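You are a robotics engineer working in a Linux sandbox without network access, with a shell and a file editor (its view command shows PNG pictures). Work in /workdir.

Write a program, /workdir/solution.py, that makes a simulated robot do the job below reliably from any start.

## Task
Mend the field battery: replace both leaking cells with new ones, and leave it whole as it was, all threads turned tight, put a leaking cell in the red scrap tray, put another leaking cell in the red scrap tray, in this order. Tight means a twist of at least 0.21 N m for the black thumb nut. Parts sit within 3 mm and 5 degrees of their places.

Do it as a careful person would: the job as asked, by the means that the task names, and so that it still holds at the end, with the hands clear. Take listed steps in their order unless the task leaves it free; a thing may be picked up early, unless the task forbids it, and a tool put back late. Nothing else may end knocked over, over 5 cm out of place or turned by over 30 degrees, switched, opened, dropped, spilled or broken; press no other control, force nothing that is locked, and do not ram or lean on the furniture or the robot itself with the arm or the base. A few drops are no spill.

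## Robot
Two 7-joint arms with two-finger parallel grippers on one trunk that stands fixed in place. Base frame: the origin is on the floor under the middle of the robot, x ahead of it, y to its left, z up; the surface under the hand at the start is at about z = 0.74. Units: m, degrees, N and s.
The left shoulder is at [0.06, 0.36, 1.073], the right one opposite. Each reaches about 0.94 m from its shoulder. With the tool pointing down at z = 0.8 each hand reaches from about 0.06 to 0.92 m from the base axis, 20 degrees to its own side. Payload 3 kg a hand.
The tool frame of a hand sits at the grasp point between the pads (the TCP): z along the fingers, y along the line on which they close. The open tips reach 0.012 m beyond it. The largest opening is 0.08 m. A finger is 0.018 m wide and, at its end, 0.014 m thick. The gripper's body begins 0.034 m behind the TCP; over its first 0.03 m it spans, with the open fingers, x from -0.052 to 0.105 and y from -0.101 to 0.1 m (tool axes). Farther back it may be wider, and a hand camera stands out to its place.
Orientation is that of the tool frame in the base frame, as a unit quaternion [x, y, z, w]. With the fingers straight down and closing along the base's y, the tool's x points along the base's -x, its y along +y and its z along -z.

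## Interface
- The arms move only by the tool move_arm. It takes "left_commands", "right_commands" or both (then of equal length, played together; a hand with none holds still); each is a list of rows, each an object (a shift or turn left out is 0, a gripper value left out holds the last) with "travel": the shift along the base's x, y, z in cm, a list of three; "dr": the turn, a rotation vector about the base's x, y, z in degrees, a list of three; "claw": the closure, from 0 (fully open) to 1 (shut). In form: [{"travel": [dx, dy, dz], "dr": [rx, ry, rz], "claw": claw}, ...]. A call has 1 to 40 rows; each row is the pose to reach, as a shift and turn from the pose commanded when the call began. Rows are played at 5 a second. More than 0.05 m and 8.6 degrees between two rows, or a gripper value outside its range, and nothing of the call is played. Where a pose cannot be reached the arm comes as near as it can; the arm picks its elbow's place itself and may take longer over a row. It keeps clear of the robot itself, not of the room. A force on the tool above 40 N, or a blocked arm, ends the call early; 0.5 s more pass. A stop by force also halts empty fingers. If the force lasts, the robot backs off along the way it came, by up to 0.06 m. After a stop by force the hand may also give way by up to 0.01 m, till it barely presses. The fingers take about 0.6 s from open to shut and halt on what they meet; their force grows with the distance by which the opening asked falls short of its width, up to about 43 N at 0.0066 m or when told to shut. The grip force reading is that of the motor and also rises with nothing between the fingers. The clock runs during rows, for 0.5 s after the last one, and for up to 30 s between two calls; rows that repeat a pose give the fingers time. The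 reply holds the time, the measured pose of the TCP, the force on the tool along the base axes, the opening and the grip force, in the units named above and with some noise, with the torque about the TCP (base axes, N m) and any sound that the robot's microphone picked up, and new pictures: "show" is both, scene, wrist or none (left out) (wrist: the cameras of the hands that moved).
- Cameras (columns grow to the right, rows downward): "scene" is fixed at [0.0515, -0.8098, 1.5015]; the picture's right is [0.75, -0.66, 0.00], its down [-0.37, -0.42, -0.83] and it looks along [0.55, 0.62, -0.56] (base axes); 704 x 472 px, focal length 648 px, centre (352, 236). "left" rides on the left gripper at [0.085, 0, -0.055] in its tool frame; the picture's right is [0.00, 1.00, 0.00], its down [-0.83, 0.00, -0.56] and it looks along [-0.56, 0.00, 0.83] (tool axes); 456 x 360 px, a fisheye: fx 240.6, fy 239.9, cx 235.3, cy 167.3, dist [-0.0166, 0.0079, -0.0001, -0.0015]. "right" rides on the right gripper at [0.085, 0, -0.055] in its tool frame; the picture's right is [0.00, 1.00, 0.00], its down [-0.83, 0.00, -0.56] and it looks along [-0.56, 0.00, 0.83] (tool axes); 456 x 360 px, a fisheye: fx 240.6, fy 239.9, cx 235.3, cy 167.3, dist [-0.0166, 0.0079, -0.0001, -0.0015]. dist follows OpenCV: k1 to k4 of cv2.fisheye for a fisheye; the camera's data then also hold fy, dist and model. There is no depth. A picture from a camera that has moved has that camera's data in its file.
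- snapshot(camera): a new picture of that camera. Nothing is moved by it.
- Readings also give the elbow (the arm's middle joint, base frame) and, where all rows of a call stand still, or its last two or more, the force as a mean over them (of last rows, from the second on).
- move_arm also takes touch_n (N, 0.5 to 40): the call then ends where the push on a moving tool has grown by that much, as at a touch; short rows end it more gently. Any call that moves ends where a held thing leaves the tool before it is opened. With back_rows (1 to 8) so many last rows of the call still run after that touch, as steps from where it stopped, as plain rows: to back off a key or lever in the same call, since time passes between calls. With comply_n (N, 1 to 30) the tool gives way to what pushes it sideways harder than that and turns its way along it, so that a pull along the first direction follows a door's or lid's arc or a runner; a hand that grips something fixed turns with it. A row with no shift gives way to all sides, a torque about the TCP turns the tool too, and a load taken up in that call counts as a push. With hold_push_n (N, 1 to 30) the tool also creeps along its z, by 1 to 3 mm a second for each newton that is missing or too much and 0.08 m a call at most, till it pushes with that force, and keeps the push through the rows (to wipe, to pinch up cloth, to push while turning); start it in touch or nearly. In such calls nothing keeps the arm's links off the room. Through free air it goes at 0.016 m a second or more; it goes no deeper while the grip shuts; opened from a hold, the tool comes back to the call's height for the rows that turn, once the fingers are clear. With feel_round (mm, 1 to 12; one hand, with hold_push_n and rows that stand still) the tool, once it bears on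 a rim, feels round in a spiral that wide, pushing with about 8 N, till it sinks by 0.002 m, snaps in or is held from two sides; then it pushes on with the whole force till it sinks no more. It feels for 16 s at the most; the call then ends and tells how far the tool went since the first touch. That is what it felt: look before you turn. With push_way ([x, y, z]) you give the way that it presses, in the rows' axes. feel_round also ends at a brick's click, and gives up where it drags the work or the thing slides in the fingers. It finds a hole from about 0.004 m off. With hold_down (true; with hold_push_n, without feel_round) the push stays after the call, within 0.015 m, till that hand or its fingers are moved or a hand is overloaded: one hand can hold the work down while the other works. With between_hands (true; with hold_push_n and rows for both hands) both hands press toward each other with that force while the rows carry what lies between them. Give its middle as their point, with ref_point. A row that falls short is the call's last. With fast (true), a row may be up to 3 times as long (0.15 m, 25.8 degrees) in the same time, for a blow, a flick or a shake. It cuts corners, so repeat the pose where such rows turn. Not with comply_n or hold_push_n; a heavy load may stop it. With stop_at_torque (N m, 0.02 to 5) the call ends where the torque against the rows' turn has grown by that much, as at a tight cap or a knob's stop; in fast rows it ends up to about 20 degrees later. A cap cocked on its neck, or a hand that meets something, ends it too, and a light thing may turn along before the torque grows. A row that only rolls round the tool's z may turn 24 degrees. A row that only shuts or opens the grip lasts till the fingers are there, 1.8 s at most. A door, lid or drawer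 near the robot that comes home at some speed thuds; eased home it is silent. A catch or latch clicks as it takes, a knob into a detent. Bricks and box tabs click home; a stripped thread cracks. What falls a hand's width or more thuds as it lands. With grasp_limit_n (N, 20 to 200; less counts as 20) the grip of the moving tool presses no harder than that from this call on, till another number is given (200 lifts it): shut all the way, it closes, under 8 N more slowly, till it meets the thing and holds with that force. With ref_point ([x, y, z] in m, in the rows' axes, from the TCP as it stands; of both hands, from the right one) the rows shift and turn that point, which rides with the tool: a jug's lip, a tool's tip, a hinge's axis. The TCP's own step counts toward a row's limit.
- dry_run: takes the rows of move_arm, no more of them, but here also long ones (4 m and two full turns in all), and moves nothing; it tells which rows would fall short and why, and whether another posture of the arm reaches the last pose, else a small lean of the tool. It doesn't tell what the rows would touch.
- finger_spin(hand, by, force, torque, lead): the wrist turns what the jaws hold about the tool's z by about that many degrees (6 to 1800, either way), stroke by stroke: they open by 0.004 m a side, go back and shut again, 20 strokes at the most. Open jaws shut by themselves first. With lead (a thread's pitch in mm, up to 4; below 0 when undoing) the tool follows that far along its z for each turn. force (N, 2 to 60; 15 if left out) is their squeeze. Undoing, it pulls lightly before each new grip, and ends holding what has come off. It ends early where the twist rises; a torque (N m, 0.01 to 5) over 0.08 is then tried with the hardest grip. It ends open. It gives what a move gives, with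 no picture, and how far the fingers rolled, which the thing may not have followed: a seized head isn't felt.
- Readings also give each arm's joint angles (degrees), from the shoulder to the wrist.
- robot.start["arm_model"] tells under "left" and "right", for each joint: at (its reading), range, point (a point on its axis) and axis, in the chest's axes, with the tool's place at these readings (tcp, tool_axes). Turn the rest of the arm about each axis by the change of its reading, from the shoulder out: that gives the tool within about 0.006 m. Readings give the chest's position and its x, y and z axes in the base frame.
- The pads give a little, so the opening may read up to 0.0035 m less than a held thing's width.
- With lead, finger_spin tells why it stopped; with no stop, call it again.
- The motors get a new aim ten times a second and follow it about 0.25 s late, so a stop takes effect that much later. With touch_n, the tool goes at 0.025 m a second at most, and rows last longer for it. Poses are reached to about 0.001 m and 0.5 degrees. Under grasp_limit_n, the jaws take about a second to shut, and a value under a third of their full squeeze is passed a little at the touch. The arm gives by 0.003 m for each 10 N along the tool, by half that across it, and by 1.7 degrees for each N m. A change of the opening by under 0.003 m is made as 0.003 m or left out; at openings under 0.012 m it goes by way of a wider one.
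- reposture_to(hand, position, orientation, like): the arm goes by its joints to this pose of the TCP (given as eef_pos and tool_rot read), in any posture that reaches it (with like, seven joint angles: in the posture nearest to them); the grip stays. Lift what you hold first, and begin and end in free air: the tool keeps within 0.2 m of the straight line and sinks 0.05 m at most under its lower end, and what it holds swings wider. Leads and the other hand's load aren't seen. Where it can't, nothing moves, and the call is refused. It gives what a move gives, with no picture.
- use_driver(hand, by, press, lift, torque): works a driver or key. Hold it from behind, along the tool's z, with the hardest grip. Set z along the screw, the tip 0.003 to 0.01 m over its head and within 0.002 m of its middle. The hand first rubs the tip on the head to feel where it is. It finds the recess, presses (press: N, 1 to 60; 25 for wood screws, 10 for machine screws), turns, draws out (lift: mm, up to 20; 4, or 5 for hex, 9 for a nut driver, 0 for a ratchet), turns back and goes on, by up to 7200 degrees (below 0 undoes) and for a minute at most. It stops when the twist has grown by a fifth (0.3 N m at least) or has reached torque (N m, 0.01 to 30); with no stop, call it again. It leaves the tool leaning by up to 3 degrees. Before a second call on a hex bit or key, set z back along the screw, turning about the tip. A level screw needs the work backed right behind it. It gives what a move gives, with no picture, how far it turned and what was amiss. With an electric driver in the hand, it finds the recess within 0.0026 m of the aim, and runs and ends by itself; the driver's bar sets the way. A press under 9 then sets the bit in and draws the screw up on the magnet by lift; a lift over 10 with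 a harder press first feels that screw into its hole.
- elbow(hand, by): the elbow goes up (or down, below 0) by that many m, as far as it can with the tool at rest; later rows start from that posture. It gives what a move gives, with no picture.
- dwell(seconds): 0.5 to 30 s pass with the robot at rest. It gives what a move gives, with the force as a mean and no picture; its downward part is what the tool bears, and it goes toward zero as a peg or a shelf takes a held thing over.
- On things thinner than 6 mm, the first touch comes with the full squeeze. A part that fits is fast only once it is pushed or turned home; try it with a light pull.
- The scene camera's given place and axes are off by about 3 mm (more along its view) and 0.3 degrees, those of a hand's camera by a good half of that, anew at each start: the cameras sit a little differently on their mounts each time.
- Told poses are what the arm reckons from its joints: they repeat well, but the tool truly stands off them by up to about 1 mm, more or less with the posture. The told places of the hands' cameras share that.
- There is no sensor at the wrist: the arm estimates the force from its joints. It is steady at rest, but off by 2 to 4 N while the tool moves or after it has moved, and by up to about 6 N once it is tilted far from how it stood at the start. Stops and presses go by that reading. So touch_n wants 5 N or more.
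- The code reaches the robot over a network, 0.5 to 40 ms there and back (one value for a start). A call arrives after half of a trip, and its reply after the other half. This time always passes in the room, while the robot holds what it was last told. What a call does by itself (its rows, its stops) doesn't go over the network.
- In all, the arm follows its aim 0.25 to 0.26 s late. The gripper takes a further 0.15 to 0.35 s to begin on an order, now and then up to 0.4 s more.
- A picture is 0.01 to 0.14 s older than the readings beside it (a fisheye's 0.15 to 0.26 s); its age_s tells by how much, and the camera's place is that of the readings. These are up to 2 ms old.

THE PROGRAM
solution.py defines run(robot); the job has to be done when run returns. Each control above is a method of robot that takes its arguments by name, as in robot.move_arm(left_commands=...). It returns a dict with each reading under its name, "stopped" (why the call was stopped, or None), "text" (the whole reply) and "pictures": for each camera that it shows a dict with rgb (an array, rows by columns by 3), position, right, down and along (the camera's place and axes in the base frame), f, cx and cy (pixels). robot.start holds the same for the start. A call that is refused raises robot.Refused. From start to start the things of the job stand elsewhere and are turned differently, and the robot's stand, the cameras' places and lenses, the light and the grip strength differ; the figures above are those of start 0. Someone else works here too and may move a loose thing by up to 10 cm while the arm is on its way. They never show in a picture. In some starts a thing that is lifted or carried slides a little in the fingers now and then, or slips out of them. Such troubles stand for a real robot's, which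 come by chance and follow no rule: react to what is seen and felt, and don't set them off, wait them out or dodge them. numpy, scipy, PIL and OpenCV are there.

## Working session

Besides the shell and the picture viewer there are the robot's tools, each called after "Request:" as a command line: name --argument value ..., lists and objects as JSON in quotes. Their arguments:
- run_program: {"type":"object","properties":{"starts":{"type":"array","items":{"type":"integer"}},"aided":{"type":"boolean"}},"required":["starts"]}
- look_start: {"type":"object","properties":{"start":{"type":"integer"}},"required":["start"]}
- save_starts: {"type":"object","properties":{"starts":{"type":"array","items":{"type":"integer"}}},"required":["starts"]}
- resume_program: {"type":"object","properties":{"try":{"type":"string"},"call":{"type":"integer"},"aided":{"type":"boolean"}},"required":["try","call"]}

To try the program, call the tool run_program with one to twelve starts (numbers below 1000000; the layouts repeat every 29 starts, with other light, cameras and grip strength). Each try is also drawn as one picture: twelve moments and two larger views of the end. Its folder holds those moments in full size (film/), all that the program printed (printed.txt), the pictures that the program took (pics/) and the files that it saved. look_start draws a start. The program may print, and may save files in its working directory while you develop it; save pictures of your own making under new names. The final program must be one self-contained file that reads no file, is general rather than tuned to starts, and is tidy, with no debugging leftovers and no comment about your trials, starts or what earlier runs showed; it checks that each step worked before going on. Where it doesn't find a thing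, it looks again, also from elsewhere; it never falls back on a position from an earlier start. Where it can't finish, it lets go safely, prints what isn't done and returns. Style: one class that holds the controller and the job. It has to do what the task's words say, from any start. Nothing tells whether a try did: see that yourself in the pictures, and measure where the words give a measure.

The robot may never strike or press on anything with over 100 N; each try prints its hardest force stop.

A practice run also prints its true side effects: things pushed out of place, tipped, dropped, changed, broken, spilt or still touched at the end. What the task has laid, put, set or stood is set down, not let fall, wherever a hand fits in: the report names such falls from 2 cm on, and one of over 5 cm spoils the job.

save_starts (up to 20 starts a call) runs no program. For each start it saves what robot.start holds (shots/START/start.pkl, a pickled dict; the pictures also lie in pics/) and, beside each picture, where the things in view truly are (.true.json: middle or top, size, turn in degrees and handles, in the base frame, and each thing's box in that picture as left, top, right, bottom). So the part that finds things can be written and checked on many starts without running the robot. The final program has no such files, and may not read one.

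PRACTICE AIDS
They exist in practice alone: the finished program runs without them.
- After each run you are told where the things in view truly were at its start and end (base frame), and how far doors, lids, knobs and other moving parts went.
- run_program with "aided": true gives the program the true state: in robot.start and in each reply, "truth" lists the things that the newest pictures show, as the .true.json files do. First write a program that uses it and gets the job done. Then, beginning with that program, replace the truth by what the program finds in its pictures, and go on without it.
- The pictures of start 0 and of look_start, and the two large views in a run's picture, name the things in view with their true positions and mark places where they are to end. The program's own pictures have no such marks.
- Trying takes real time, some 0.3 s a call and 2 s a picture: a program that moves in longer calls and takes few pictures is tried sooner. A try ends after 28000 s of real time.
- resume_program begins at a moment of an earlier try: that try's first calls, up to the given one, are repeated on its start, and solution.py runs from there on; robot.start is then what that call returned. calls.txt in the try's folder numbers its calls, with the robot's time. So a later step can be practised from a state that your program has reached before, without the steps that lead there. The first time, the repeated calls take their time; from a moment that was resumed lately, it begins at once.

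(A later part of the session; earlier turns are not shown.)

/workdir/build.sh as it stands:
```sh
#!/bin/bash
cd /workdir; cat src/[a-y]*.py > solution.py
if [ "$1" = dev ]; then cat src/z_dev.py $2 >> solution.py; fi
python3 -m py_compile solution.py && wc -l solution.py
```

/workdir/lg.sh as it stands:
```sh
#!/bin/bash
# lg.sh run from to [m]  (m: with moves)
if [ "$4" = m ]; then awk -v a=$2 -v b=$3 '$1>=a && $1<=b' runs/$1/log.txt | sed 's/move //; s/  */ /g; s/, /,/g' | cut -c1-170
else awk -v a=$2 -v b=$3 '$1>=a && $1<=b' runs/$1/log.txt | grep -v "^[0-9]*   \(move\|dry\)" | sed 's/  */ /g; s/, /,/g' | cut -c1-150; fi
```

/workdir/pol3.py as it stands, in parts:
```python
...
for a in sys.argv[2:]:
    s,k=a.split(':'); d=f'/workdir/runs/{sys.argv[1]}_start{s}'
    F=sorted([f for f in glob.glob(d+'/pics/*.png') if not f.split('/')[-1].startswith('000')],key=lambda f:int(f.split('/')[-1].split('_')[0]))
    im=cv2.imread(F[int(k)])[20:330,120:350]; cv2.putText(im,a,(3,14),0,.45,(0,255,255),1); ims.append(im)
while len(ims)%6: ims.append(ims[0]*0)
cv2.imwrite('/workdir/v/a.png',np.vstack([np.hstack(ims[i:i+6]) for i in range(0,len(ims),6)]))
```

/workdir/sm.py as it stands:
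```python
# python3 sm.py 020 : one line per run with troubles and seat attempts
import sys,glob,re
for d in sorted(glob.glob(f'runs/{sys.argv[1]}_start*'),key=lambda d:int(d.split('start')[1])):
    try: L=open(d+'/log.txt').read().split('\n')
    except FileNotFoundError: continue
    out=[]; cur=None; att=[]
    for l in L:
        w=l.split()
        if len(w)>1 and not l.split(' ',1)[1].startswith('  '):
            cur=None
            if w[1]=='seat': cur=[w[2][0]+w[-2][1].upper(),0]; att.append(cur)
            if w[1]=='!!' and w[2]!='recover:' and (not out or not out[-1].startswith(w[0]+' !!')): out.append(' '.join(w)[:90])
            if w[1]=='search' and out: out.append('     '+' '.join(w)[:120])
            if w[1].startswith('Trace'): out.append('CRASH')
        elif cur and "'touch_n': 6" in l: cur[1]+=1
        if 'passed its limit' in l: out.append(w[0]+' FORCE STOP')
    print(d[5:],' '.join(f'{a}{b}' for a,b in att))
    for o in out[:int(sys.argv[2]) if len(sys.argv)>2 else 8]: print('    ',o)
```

Request:
run_program --starts '[60,61,67,57,43,50]' --aided true

```text
start 60: the program ran to its end; ended at 1005 s after 663 calls; force stops 0; side effects: none; picture: runs/045_start60/film.png
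truly, at the start (base frame, m): blue dry cell middle [0.635, 0.115, 0.778], turned -90.0 degrees; blue dry cell middle [0.635, 0.069, 0.778], turned -90.0 degrees; blue dry cell middle [0.701, -0.275, 0.77], turned -118.0 degrees; blue dry cell middle [0.589, -0.272, 0.776], turned -103.0 degrees; blue dry cell middle [0.635, -0.069, 0.778], turned -90.0 degrees; blue dry cell middle [0.635, -0.115, 0.778], turned -90.0 degrees; yellow cell link middle [0.635, 0.092, 0.819], turned -90.0 degrees; yellow cell link middle [0.635, 0.0, 0.819], turned -90.0 degrees; yellow cell link middle [0.635, -0.092, 0.819], turned -90.0 degrees; clamp bar middle [0.635, 0.0, 0.82], turned -90.0 degrees; black thumb nut middle [0.635, 0.16, 0.833], turned -90.0 degrees; black thumb nut middle [0.635, -0.16, 0.833], turned -90.0 degrees; leaking cell middle [0.635, 0.023, 0.778], turned -90.0 degrees; leaking cell middle [0.635, -0.023, 0.778], turned -90.0 degrees; cells scrap top [0.662, 0.292, 0.744], turned -126.0 degrees; spare cell block middle [0.582, -0.303, 0.755], turned -103.0 degrees
truly, at the end (base frame, m): blue dry cell middle [0.634, 0.115, 0.778], turned -90.0 degrees; blue dry cell middle [0.634, 0.069, 0.778], turned -90.0 degrees; blue dry cell middle [0.635, 0.023, 0.778], turned -118.0 degrees; blue dry cell middle [0.635, -0.023, 0.778], turned -102.0 degrees; blue dry cell middle [0.634, -0.069, 0.778], turned -90.0 degrees; blue dry cell middle [0.634, -0.115, 0.778], turned -90.0 degrees; yellow cell link middle [0.635, 0.092, 0.819], turned -90.0 degrees; yellow cell link middle [0.635, 0.001, 0.819], turned -89.0 degrees; yellow cell link middle [0.635, -0.091, 0.819], turned -90.0 degrees; clamp bar middle [0.635, 0.0, 0.82], turned -90.0 degrees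; black thumb nut middle [0.634, 0.16, 0.833], turned 104.0 degrees; black thumb nut middle [0.634, -0.16, 0.833], turned 1.0 degrees; leaking cell middle [0.679, 0.318, 0.774], turned -104.0 degrees; leaking cell middle [0.646, 0.274, 0.774], turned -44.0 degrees; cells scrap top [0.662, 0.292, 0.744], turned -126.0 degrees; spare cell block middle [0.582, -0.303, 0.755], turned -103.0 degrees
Trouble: the nut slipped out of the fingers.
A nut is tight at 0.42 N m.
A nut is tight at 0.37 N m.
The battery is mended, both cells are in the tray.
t 1004.7 cpu 68

start 61: the program ran to its end; ended at 939 s after 605 calls; force stops 0; side effects: none; picture: runs/045_start61/film.png
truly, at the start (base frame, m): blue dry cell middle [0.635, 0.115, 0.778], turned -90.0 degrees; blue dry cell middle [0.635, 0.069, 0.778], turned -90.0 degrees; blue dry cell middle [0.733, -0.036, 0.77], turned -55.0 degrees; blue dry cell middle [0.48, -0.173, 0.776], turned -59.0 degrees; blue dry cell middle [0.635, -0.069, 0.778], turned -90.0 degrees; blue dry cell middle [0.635, -0.115, 0.778], turned -90.0 degrees; yellow cell link middle [0.635, 0.092, 0.819], turned -90.0 degrees; yellow cell link middle [0.635, 0.0, 0.819], turned -90.0 degrees; yellow cell link middle [0.635, -0.092, 0.819], turned -90.0 degrees; clamp bar middle [0.635, 0.0, 0.82], turned -90.0 degrees; black thumb nut middle [0.635, 0.16, 0.833], turned -90.0 degrees; black thumb nut middle [0.635, -0.16, 0.833], turned -90.0 degrees; leaking cell middle [0.635, 0.023, 0.778], turned -90.0 degrees; leaking cell middle [0.635, -0.023, 0.778], turned -90.0 degrees; cells scrap top [0.508, 0.181, 0.744], turned -116.0 degrees; red scrap tray middle [0.508, 0.181, 0.76], turned -116.0 degrees
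truly, at the end (base frame, m): blue dry cell middle [0.635, 0.115, 0.778], turned -90.0 degrees; blue dry cell middle [0.635, 0.069, 0.778], turned -90.0 degrees; blue dry cell middle [0.635, 0.023, 0.778], turned -146.0 degrees; blue dry cell middle [0.634, -0.023, 0.778], turned -29.0 degrees; blue dry cell middle [0.634, -0.069, 0.778], turned -90.0 degrees; blue dry cell middle [0.634, -0.115, 0.778], turned -90.0 degrees; yellow cell link middle [0.636, 0.092, 0.819], turned -91.0 degrees; yellow cell link middle [0.635, 0.0, 0.819], turned -91.0 degrees; yellow cell link middle [0.634, -0.092, 0.819], turned -91.0 degrees; clamp bar middle [0.635, 0.001, 0.82], turned -90.0 degrees; black thumb nut middle [0.635, 0.16, 0.833], turned 84.0 degrees; black thumb nut middle [0.634, -0.16, 0.833], turned 58.0 degrees; leaking cell middle [0.52, 0.207, 0.774], turned -89.0 degrees; leaking cell middle [0.492, 0.153, 0.774], turned -90.0 degrees; cells scrap top [0.508, 0.181, 0.744], turned -116.0 degrees; spare cell block middle [0.496, -0.2, 0.755], turned -59.0 degrees
A nut is tight at 0.39 N m.
A nut is tight at 0.39 N m.
The battery is mended, both cells are in the tray.
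t 939.4 cpu 60

start 67: the program ran to its end; ended at 927 s after 608 calls; force stops 1, the hardest at 40 N; side effects: none; picture: runs/045_start67/film.png
truly, at the start (base frame, m): blue dry cell middle [0.585, 0.115, 0.778], turned -90.0 degrees; blue dry cell middle [0.585, 0.069, 0.778], turned -90.0 degrees; blue dry cell middle [0.716, -0.344, 0.77], turned 138.0 degrees; blue dry cell middle [0.688, -0.192, 0.776], turned -107.0 degrees; blue dry cell middle [0.585, -0.069, 0.778], turned -90.0 degrees; blue dry cell middle [0.585, -0.115, 0.778], turned -90.0 degrees; yellow cell link middle [0.585, 0.092, 0.819], turned -90.0 degrees; yellow cell link middle [0.585, 0.0, 0.819], turned -90.0 degrees; yellow cell link middle [0.585, -0.092, 0.819], turned -90.0 degrees; clamp bar middle [0.585, 0.0, 0.82], turned -90.0 degrees; black thumb nut middle [0.585, 0.16, 0.833], turned -90.0 degrees; black thumb nut middle [0.585, -0.16, 0.833], turned -90.0 degrees; leaking cell middle [0.585, 0.023, 0.778], turned -90.0 degrees; leaking cell middle [0.585, -0.023, 0.778], turned -90.0 degrees; cells scrap top [0.71, 0.235, 0.744], turned -102.0 degrees; spare cell block middle [0.679, -0.223, 0.755], turned -107.0 degrees
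truly, at the end (base frame, m): blue dry cell middle [0.584, 0.115, 0.778], turned -90.0 degrees; blue dry cell middle [0.584, 0.069, 0.778], turned -90.0 degrees; blue dry cell middle [0.584, 0.023, 0.778], turned 92.0 degrees; blue dry cell middle [0.583, -0.022, 0.778], turned -63.0 degrees; blue dry cell middle [0.583, -0.069, 0.778], turned -90.0 degrees; blue dry cell middle [0.583, -0.115, 0.778], turned -90.0 degrees; yellow cell link middle [0.584, 0.092, 0.819], turned -90.0 degrees; yellow cell link middle [0.584, 0.001, 0.819], turned -91.0 degrees; yellow cell link middle [0.582, -0.092, 0.819], turned -90.0 degrees; clamp bar middle [0.583, 0.001, 0.82], turned -90.0 degrees; black thumb nut middle [0.585, 0.16, 0.833], turned 38.0 degrees; black thumb nut middle [0.583, -0.16, 0.833], turned 128.0 degrees; leaking cell middle [0.716, 0.263, 0.774], turned -90.0 degrees; leaking cell middle [0.705, 0.21, 0.774], turned -105.0 degrees; cells scrap top [0.71, 0.235, 0.744], turned -102.0 degrees
A nut is tight at 0.51 N m.
A nut is tight at 0.53 N m.
The battery is mended, both cells are in the tray.
t 926.9 cpu 58

start 57: the program ran to its end; ended at 1038 s after 691 calls; force stops 0; side effects: none; picture: runs/045_start57/film.png
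truly, at the start (base frame, m): blue dry cell middle [0.585, 0.115, 0.778], turned -90.0 degrees; blue dry cell middle [0.585, 0.069, 0.778], turned -90.0 degrees; blue dry cell middle [0.681, -0.099, 0.77], turned 31.0 degrees; blue dry cell middle [0.663, -0.265, 0.776], turned -107.0 degrees; blue dry cell middle [0.585, -0.069, 0.778], turned -90.0 degrees; blue dry cell middle [0.585, -0.115, 0.778], turned -90.0 degrees; yellow cell link middle [0.585, 0.092, 0.819], turned -90.0 degrees; yellow cell link middle [0.585, 0.0, 0.819], turned -90.0 degrees; yellow cell link middle [0.585, -0.092, 0.819], turned -90.0 degrees; clamp bar middle [0.585, 0.0, 0.82], turned -90.0 degrees; black thumb nut middle [0.585, 0.16, 0.833], turned -90.0 degrees; black thumb nut middle [0.585, -0.16, 0.833], turned -90.0 degrees; leaking cell middle [0.585, 0.023, 0.778], turned -90.0 degrees; leaking cell middle [0.585, -0.023, 0.778], turned -90.0 degrees; cells scrap top [0.52, 0.294, 0.744], turned -103.0 degrees; red scrap tray middle [0.52, 0.294, 0.76], turned -103.0 degrees
truly, at the end (base frame, m): blue dry cell middle [0.585, 0.115, 0.778], turned -91.0 degrees; blue dry cell middle [0.584, 0.069, 0.778], turned -91.0 degrees; blue dry cell middle [0.584, 0.022, 0.778], turned -29.0 degrees; blue dry cell middle [0.584, -0.024, 0.778], turned -76.0 degrees; blue dry cell middle [0.583, -0.069, 0.778], turned -91.0 degrees; blue dry cell middle [0.582, -0.115, 0.778], turned -91.0 degrees; yellow cell link middle [0.585, 0.091, 0.819], turned -91.0 degrees; yellow cell link middle [0.584, 0.0, 0.819], turned -90.0 degrees; yellow cell link middle [0.583, -0.092, 0.819], turned -91.0 degrees; clamp bar middle [0.584, 0.0, 0.82], turned -91.0 degrees; black thumb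 nut middle [0.585, 0.16, 0.833], turned 106.0 degrees; black thumb nut middle [0.582, -0.16, 0.833], turned 47.0 degrees; leaking cell middle [0.525, 0.323, 0.774], turned -86.0 degrees; leaking cell middle [0.512, 0.271, 0.774], turned -79.0 degrees; cells scrap top [0.52, 0.294, 0.744], turned -103.0 degrees; red scrap tray middle [0.52, 0.294, 0.76], turned -103.0 degrees
Trouble: the leaking cell slipped out of the fingers.
A nut is tight at 0.38 N m.
A nut is tight at 0.55 N m.
Trouble: the leaking cell slipped out of the fingers.
The battery is mended, both cells are in the tray.
t 1038.1 cpu 67

start 43: the program ran to its end; ended at 938 s after 607 calls; force stops 1, the hardest at 40 N; side effects: none; picture: runs/045_start43/film.png
truly, at the start (base frame, m): blue dry cell middle [0.635, 0.065, 0.778], turned -90.0 degrees; blue dry cell middle [0.635, 0.019, 0.778], turned -90.0 degrees; blue dry cell middle [0.528, -0.039, 0.77], turned -172.0 degrees; blue dry cell middle [0.616, -0.341, 0.776], turned -91.0 degrees; blue dry cell middle [0.635, -0.119, 0.778], turned -90.0 degrees; blue dry cell middle [0.635, -0.165, 0.778], turned -90.0 degrees; yellow cell link middle [0.635, 0.042, 0.819], turned -90.0 degrees; yellow cell link middle [0.635, -0.05, 0.819], turned -90.0 degrees; yellow cell link middle [0.635, -0.142, 0.819], turned -90.0 degrees; clamp bar middle [0.635, -0.05, 0.82], turned -90.0 degrees; black thumb nut middle [0.635, 0.11, 0.833], turned -90.0 degrees; black thumb nut middle [0.635, -0.21, 0.833], turned -90.0 degrees; leaking cell middle [0.635, -0.027, 0.778], turned -90.0 degrees; leaking cell middle [0.635, -0.073, 0.778], turned -90.0 degrees; cells scrap top [0.638, 0.237, 0.744], turned -97.0 degrees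; red scrap tray middle [0.638, 0.237, 0.76], turned -97.0 degrees
truly, at the end (base frame, m): blue dry cell middle [0.634, 0.065, 0.778], turned -90.0 degrees; blue dry cell middle [0.634, 0.019, 0.778], turned -90.0 degrees; blue dry cell middle [0.634, -0.028, 0.778], turned -97.0 degrees; blue dry cell middle [0.634, -0.074, 0.778], turned -61.0 degrees; blue dry cell middle [0.634, -0.119, 0.778], turned -90.0 degrees; blue dry cell middle [0.634, -0.165, 0.778], turned -90.0 degrees; yellow cell link middle [0.634, 0.042, 0.819], turned -90.0 degrees; yellow cell link middle [0.634, -0.05, 0.819], turned -89.0 degrees; yellow cell link middle [0.634, -0.142, 0.819], turned -90.0 degrees; clamp bar middle [0.633, -0.051, 0.82], turned -90.0 degrees; black thumb nut middle [0.634, 0.11, 0.833], turned -36.0 degrees; black thumb nut middle [0.635, -0.21, 0.833], turned 83.0 degrees; leaking cell middle [0.642, 0.266, 0.774], turned -89.0 degrees; leaking cell middle [0.636, 0.212, 0.774], turned -105.0 degrees; cells scrap top [0.638, 0.237, 0.744], turned -97.0 degrees; spare cell block middle [0.615, -0.373, 0.755], turned -91.0 degrees
A nut is tight at 0.57 N m.
A nut is tight at 0.34 N m.
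The battery is mended, both cells are in the tray.
t 938.0 cpu 60

start 50: the program ran to its end; ended at 906 s after 605 calls; force stops 0; side effects: none; picture: runs/045_start50/film.png
truly, at the start (base frame, m): blue dry cell middle [0.585, 0.165, 0.778], turned -90.0 degrees; blue dry cell middle [0.585, 0.119, 0.778], turned -90.0 degrees; blue dry cell middle [0.503, -0.095, 0.77], turned -121.0 degrees; blue dry cell middle [0.682, -0.188, 0.776], turned -81.0 degrees; blue dry cell middle [0.585, -0.019, 0.778], turned -90.0 degrees; blue dry cell middle [0.585, -0.065, 0.778], turned -90.0 degrees; yellow cell link middle [0.585, 0.142, 0.819], turned -90.0 degrees; yellow cell link middle [0.585, 0.05, 0.819], turned -90.0 degrees; yellow cell link middle [0.585, -0.042, 0.819], turned -90.0 degrees; clamp bar middle [0.585, 0.05, 0.82], turned -90.0 degrees; black thumb nut middle [0.585, 0.21, 0.833], turned -90.0 degrees; black thumb nut middle [0.585, -0.11, 0.833], turned -90.0 degrees; leaking cell middle [0.585, 0.073, 0.778], turned -90.0 degrees; leaking cell middle [0.585, 0.027, 0.778], turned -90.0 degrees; cells scrap top [0.493, 0.33, 0.744], turned -79.0 degrees; spare cell block middle [0.687, -0.219, 0.755], turned -81.0 degrees
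truly, at the end (base frame, m): blue dry cell middle [0.584, 0.165, 0.778], turned -90.0 degrees; blue dry cell middle [0.584, 0.119, 0.778], turned -90.0 degrees; blue dry cell middle [0.584, 0.073, 0.778], turned 148.0 degrees; blue dry cell middle [0.585, 0.026, 0.778], turned -51.0 degrees; blue dry cell middle [0.585, -0.019, 0.778], turned -90.0 degrees; blue dry cell middle [0.584, -0.065, 0.778], turned -90.0 degrees; yellow cell link middle [0.585, 0.142, 0.819], turned -90.0 degrees; yellow cell link middle [0.585, 0.05, 0.819], turned -89.0 degrees; yellow cell link middle [0.585, -0.042, 0.819], turned -90.0 degrees; clamp bar middle [0.585, 0.05, 0.82], turned -90.0 degrees; black thumb nut middle [0.584, 0.21, 0.833], turned 99.0 degrees; black thumb nut middle [0.584, -0.11, 0.833], turned 90.0 degrees; leaking cell middle [0.486, 0.358, 0.774], turned -74.0 degrees; leaking cell middle [0.496, 0.303, 0.774], turned -74.0 degrees; cells scrap top [0.493, 0.33, 0.744], turned -79.0 degrees; red scrap tray middle [0.493, 0.33, 0.76], turned -79.0 degrees
A nut is tight at 0.42 N m.
A nut is tight at 0.42 N m.
The battery is mended, both cells are in the tray.
t 905.6 cpu 59
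```

```bash
cd /workdir && ./build.sh && cmp solution.py solution_044.py && python3 sm.py 045 && for s in 67 43; do n=$(grep "passed its limit" runs/045_start$s/log.txt | head -1 | cut -d' ' -f1); echo == $s; ./lg.sh 045_start$s $((n-4)) $((n+4)) m; done
```

```text
1563 solution.py
045_start43 nR1 nR1 lR1 bR1 nR1 nL1
     157 FORCE STOP
          319 search bar False 0.85 [0.4481, -0.1123, 0.746] up 1.00 err [-0.9, -0.3, 0.0] tilt 0 0.3s
          323 search bar False 0.91 [0.4485, -0.1128, 0.746] up 1.00 err [-0.5, -0.8, 0.0] tilt 0 0.3s
          326 search bar False 0.87 [0.4489, -0.1122, 0.746] up 1.00 err [-0.1, -0.2, 0.0] tilt 0 0.3s
045_start50 nR1 nL1 lL1 bL1 nL1 nR1
045_start57 nR1 nR1 lR1 bL1 nL1 nR2
     237 !! take: the leaking cell slipped out of the fingers
          358 search bar False 0.88 [0.4004, -0.0012, 0.746] up 1.00 err [-0.6, 0.8, 0.0] tilt 0 0.3s
          362 search bar False 0.90 [0.4004, -0.0008, 0.746] up 1.00 err [-0.6, 1.2, 0.0] tilt 0 0.3s
          365 search bar False 0.88 [0.4011, -0.0016, 0.746] up 1.00 err [0.1, 0.4, 0.0] tilt 0 0.3s
     612 !! take: the leaking cell slipped out of the fingers
          638 search leaking cell True 0.81 [0.3661, 0.2751, 0.7705] up -1.00 err [-0.9, 0.1, 0.5] tilt 180 2.0s
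          643 search leaking cell True 0.83 [0.3667, 0.2747, 0.7705] up 1.00 err [-0.3, -0.3, 0.5] tilt 180 0.2s
          647 search leaking cell False 0.88 [0.3666, 0.275, 0.7705] up 1.00 err [-0.4, -0.0, 0.5] tilt 180 0.2s
045_start60 nR1 nR1 lR1 bL1 nL2 nR1
     91 !! park: the nut slipped out of the fingers
          117 search nut True 0.74 [0.4524, -0.1171, 0.7475] up -1.00 err [-0.6, -0.1, -0.5] tilt 180 2.2s
          122 search nut False 0.89 [0.4532, -0.1172, 0.7475] up -1.00 err [0.2, -0.2, -0.5] tilt 180 0.2s
          125 search nut False 0.75 [0.4532, -0.1171, 0.7475] up -1.00 err [0.2, -0.1, -0.5] tilt 180 0.2s
          139 search nut True 0.97 [0.4315, -0.0968, 0.7475] up 1.00 err [0.5, 1.2, -0.5] tilt 0 0.3s
          364 search bar False 0.55 [0.4181, 0.1441, 0.746] up 1.00 err [1.1, -1.9, 0.0] tilt 0 0.3s
          368 search bar False 0.88 [0.417, 0.1455, 0.746] up 1.00 err [0.0, -0.5, 0.0] tilt 0 0.5s
          371 search bar False 0.90 [0.4168, 0.1445, 0.746] up 1.00 err [-0.2, -1.5, 0.0] tilt 0 0.5s
045_start61 nR1 nR1 lL1 bL1 nL1 nR1
045_start67 nR1 nR1 lL1 bR1 nR1 nL1
     201 FORCE STOP
          321 search bar False 0.62 [0.4164, -0.0001, 0.746] up 1.00 err [0.4, -0.1, 0.0] tilt 0 0.3s
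          325 search bar False 0.92 [0.4165, -0.0011, 0.746] up 1.00 err [0.5, -1.1, 0.0] tilt 0 0.3s
          328 search bar False 0.84 [0.4163, -0.0012, 0.746] up 1.00 err [0.3, -1.2, 0.0] tilt 0 0.3s
== 67
198 l t358.5 9r [-15.34,27.27,0.03] -> [0.432,0.2727,0.8726] [-89.6,0.2,-0.2] F[-1.4,0.4,-0.4] T0.1 w0.0417 j7 -63.5 
199 look #31
199 grip link 0.65 [-0.7,0.2,6.6] pitch 0.0 tilt 0.1 err [0.2,-0.1,-0.5] tilt 0
200 l t364.0 23r [-0.02,0.0,-11.17] {'touch_n': 8} -> [0.4319,0.2731,0.7606] [-89.7,-0.1,0.2] F[-0.4,-0.9,0.0] T0.19 w0.0417 j7 -119.1 
201 l t365.9 15r [0.0,0.0,-2.2] {'touch_n': 6} -> [0.4318,0.2726,0.7524] [-89.7,-0.1,0.1] F[-0.4,-0.9,0.9] T0.17 w0.0417 j7 -121.1 ['stopped in row 7 (left hand): the for
202 l t367.0 1r [] 0.2775000000000001 -> [0.4318,0.2726,0.7525] [-89.7,-0.1,0.1] F[-0.8,-1.4,0.3] T0.17 w0.0578 j7 -121.1 
203 l t368.0 2r [0.0,0.0,3.0] -> [0.4316,0.2724,0.7825] [-89.7,-0.1,0.1] F[-1.2,1.1,-0.5] T0.06 w0.0578 j7 -111.9 
204 look #32
204 fit link 0.85 at [0.4317,0.2719,0.7465] h89.8 up 1.0 moved [-0.4,0.0,0.0] err [0.7,-0.1,-0.0] tilt 0
204 take leaking cell [left] t368.0
205 l t369.6 4r [0.0,0.0,9.0] -> [0.4317,0.2728,0.8724] [-89.6,-0.1,0.1] F[-0.5,-0.3,-0.1] T0.04 w0.0578 j7 -62.7 
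== 43
154 l t305.4 15r [-10.55,0.13,0.04] -> [0.5285,0.1121,0.8751] [0.3,0.0,-0.1] F[-0.7,0.8,0.4] T-0.11 w0.0288 j7 21.3 
155 look #21
155 grip nut 0.85 [0.3,-0.3,7.6] pitch 0.0 tilt 0.0 err [0.2,-0.2,-0.5] tilt 0
156 l t310.8 23r [-0.02,0.02,-11.2] {'touch_n': 8} -> [0.5282,0.1122,0.7628] [0.0,0.0,-0.1] F[0.0,0.0,0.3] T-0.03 w0.0288 j7 13.3 
157 l t312.7 15r [0.0,0.0,-2.2] {'touch_n': 6} -> [0.5282,0.1124,0.7549] [0.0,0.0,-0.1] F[0.5,0.5,1.1] T-0.42 w0.0288 j7 12.9 ['stopped in row 7 (left hand): the force on
158 l t313.9 1r [] 0.43374999999999997 -> [0.5281,0.1124,0.7548] [0.0,0.0,-0.1] F[-0.4,0.7,0.7] T-0.32 w0.0456 j7 12.9 
159 l t314.8 2r [0.0,0.0,3.0] -> [0.5282,0.1127,0.7845] [0.0,0.0,-0.1] F[0.0,0.4,1.2] T-0.33 w0.0456 j7 14.5 
160 look #22
160 fit nut 0.94 at [0.5277,0.1117,0.7475] h-20.6 up 1.0 moved [-0.2,-0.4,0.0] err [0.7,-1.3,-0.5] tilt 0
161 l t316.2 4r [0.0,0.0,8.8] -> [0.528,0.1122,0.8723] [0.0,0.0,-0.1] F[0.3,0.2,0.3] T-0.26 w0.0456 j7 20.4 
```

```bash
cd /workdir && cat > mont2.py <<'E'
import glob,cv2,json,sys,numpy as np
# python3 mont2.py RUN cols scale idx...
d='/workdir/runs/'+sys.argv[1]; ims=[]; c=int(sys.argv[2]); z=float(sys.argv[3])
F=sorted([f for f in glob.glob(d+'/pics/*.png') if not f.split('/')[-1].startswith('000')],key=lambda f:int(f.split('/')[-1].split('_')[0]))
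for k in sys.argv[4:]:
    im=cv2.resize(cv2.imread(F[int(k)]),None,fx=z,fy=z,interpolation=cv2.INTER_AREA if z<1 else cv2.INTER_CUBIC); cv2.putText(im,k,(3,14),0,.5,(0,255,255),1); ims.append(im)
while len(ims)%c: ims.append(ims[0]*0)
cv2.imwrite('/workdir/v/a.png',np.vstack([np.hstack(ims[i:i+c]) for i in range(0,len(ims),c)]))
E
python3 mont2.py 044_start60 4 0.75 59 60 61 62 63 64 65 66 67 68 69 70 71 72 73 74
```

```text
(no output)
```

View /workdir/v/a.png

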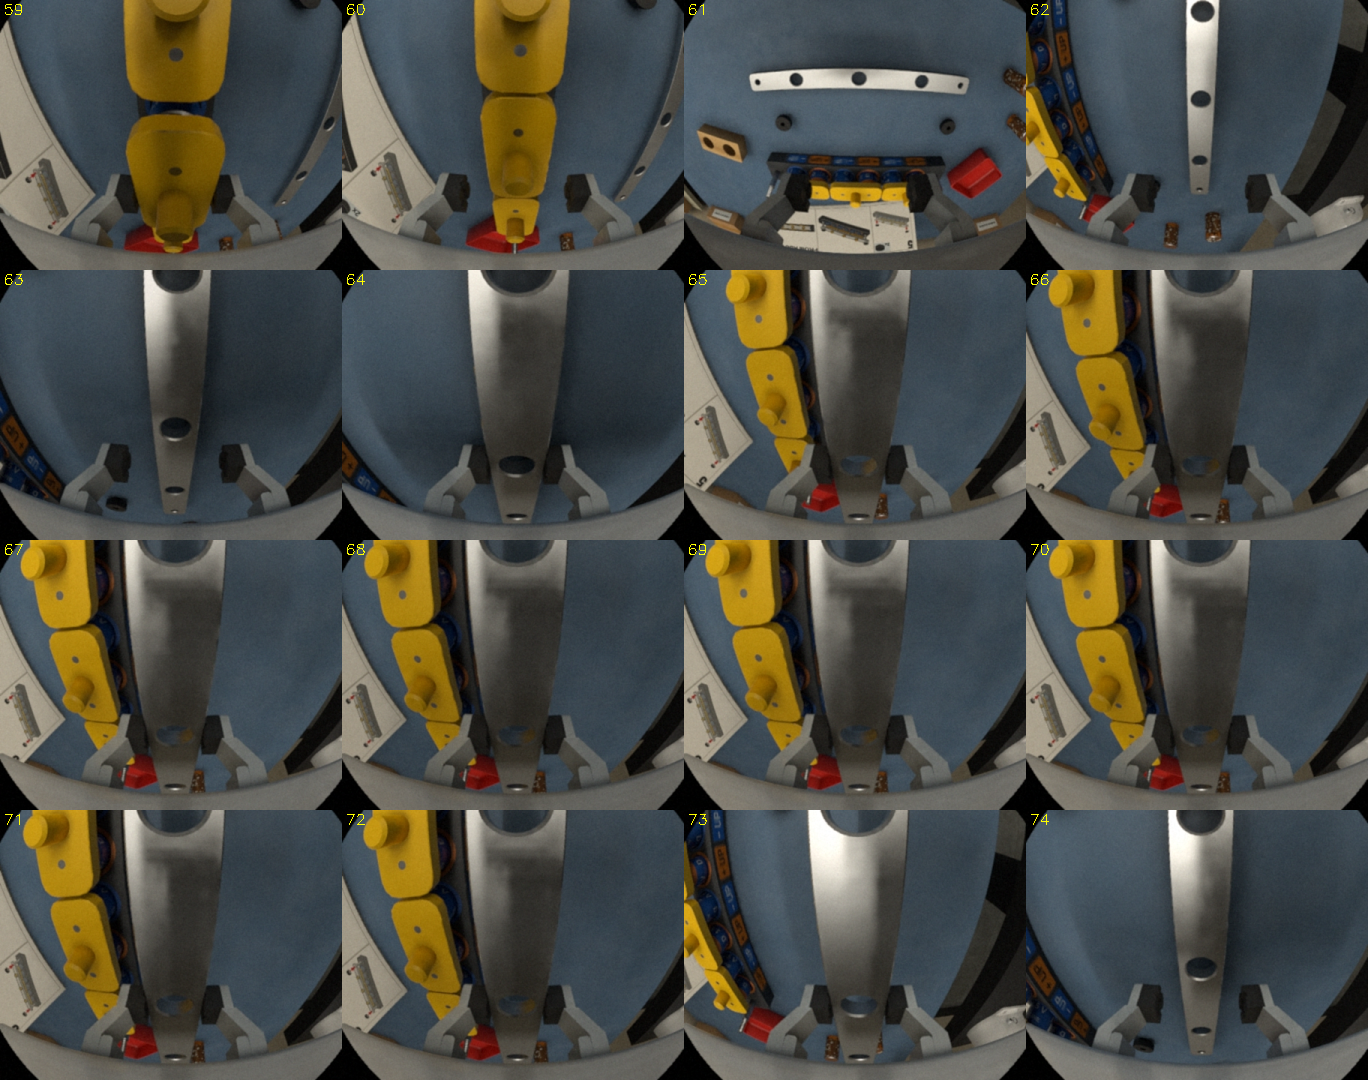

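```bash
cd /workdir && python3 mont2.py 044_start61 5 0.6 82 83 84 85 86 87 88 89 90 91 92 93 94 95 96 97 98 99 100 101 && cp v/a.png v/b.png && python3 mont2.py 044_start67 5 0.6 43 44 45 46 47 48 49 50 51 52 53 57 58 59 60 61 62 63 64 65
```

```text
(no output)
```

View /workdir/v/b.png

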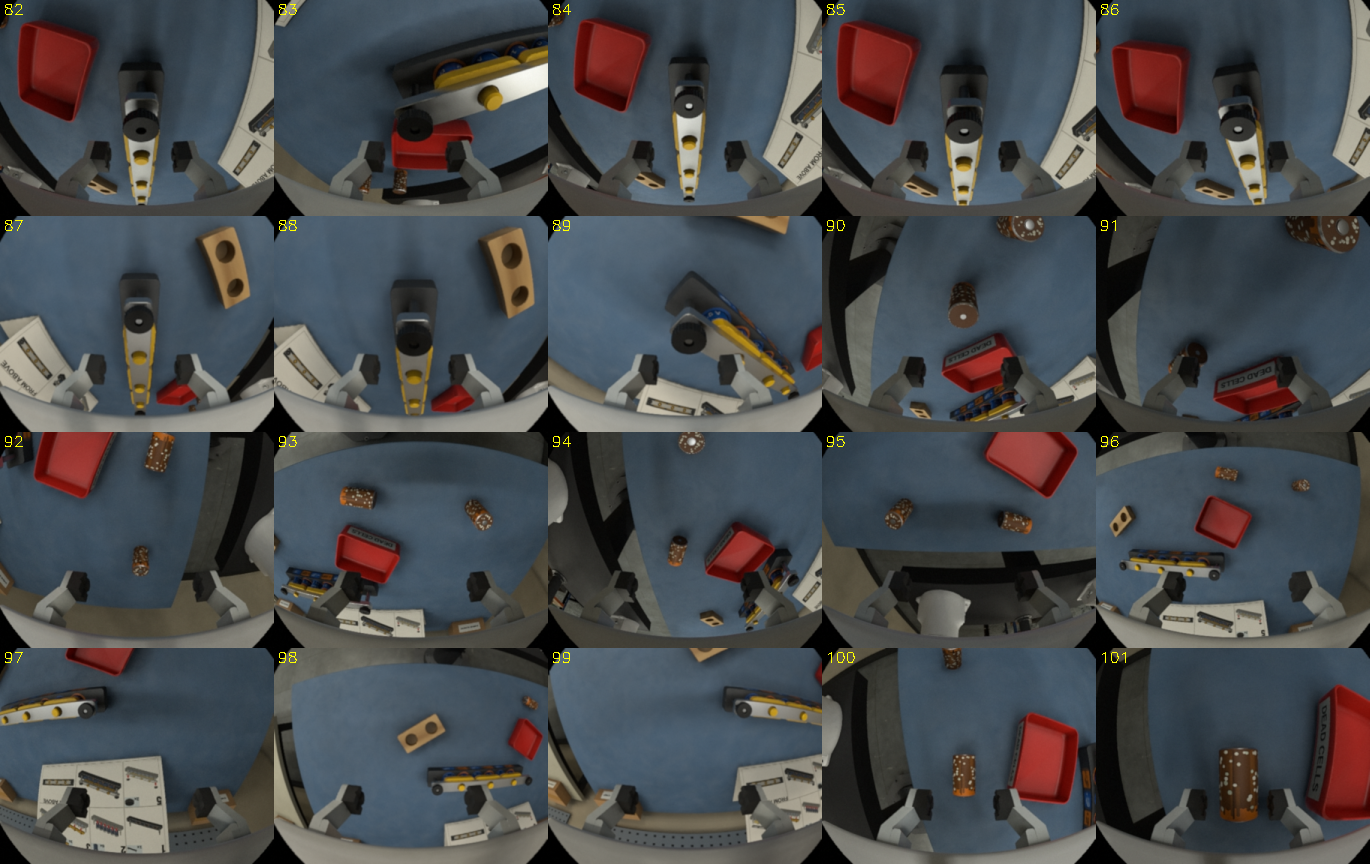

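View /workdir/v/a.png

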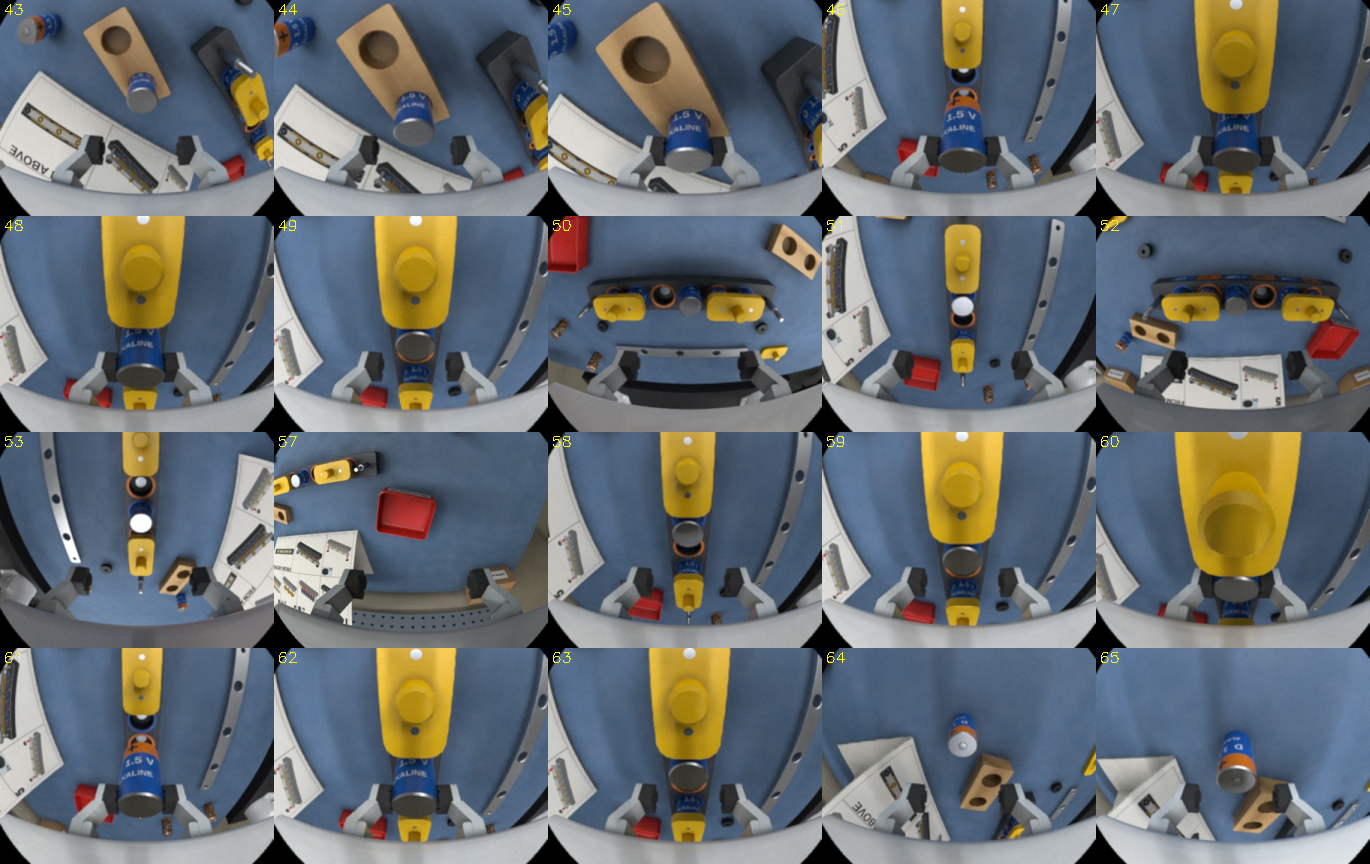

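```bash
cd /workdir && cmp solution.py solution_044.py && echo plain
```

```text
plain
```

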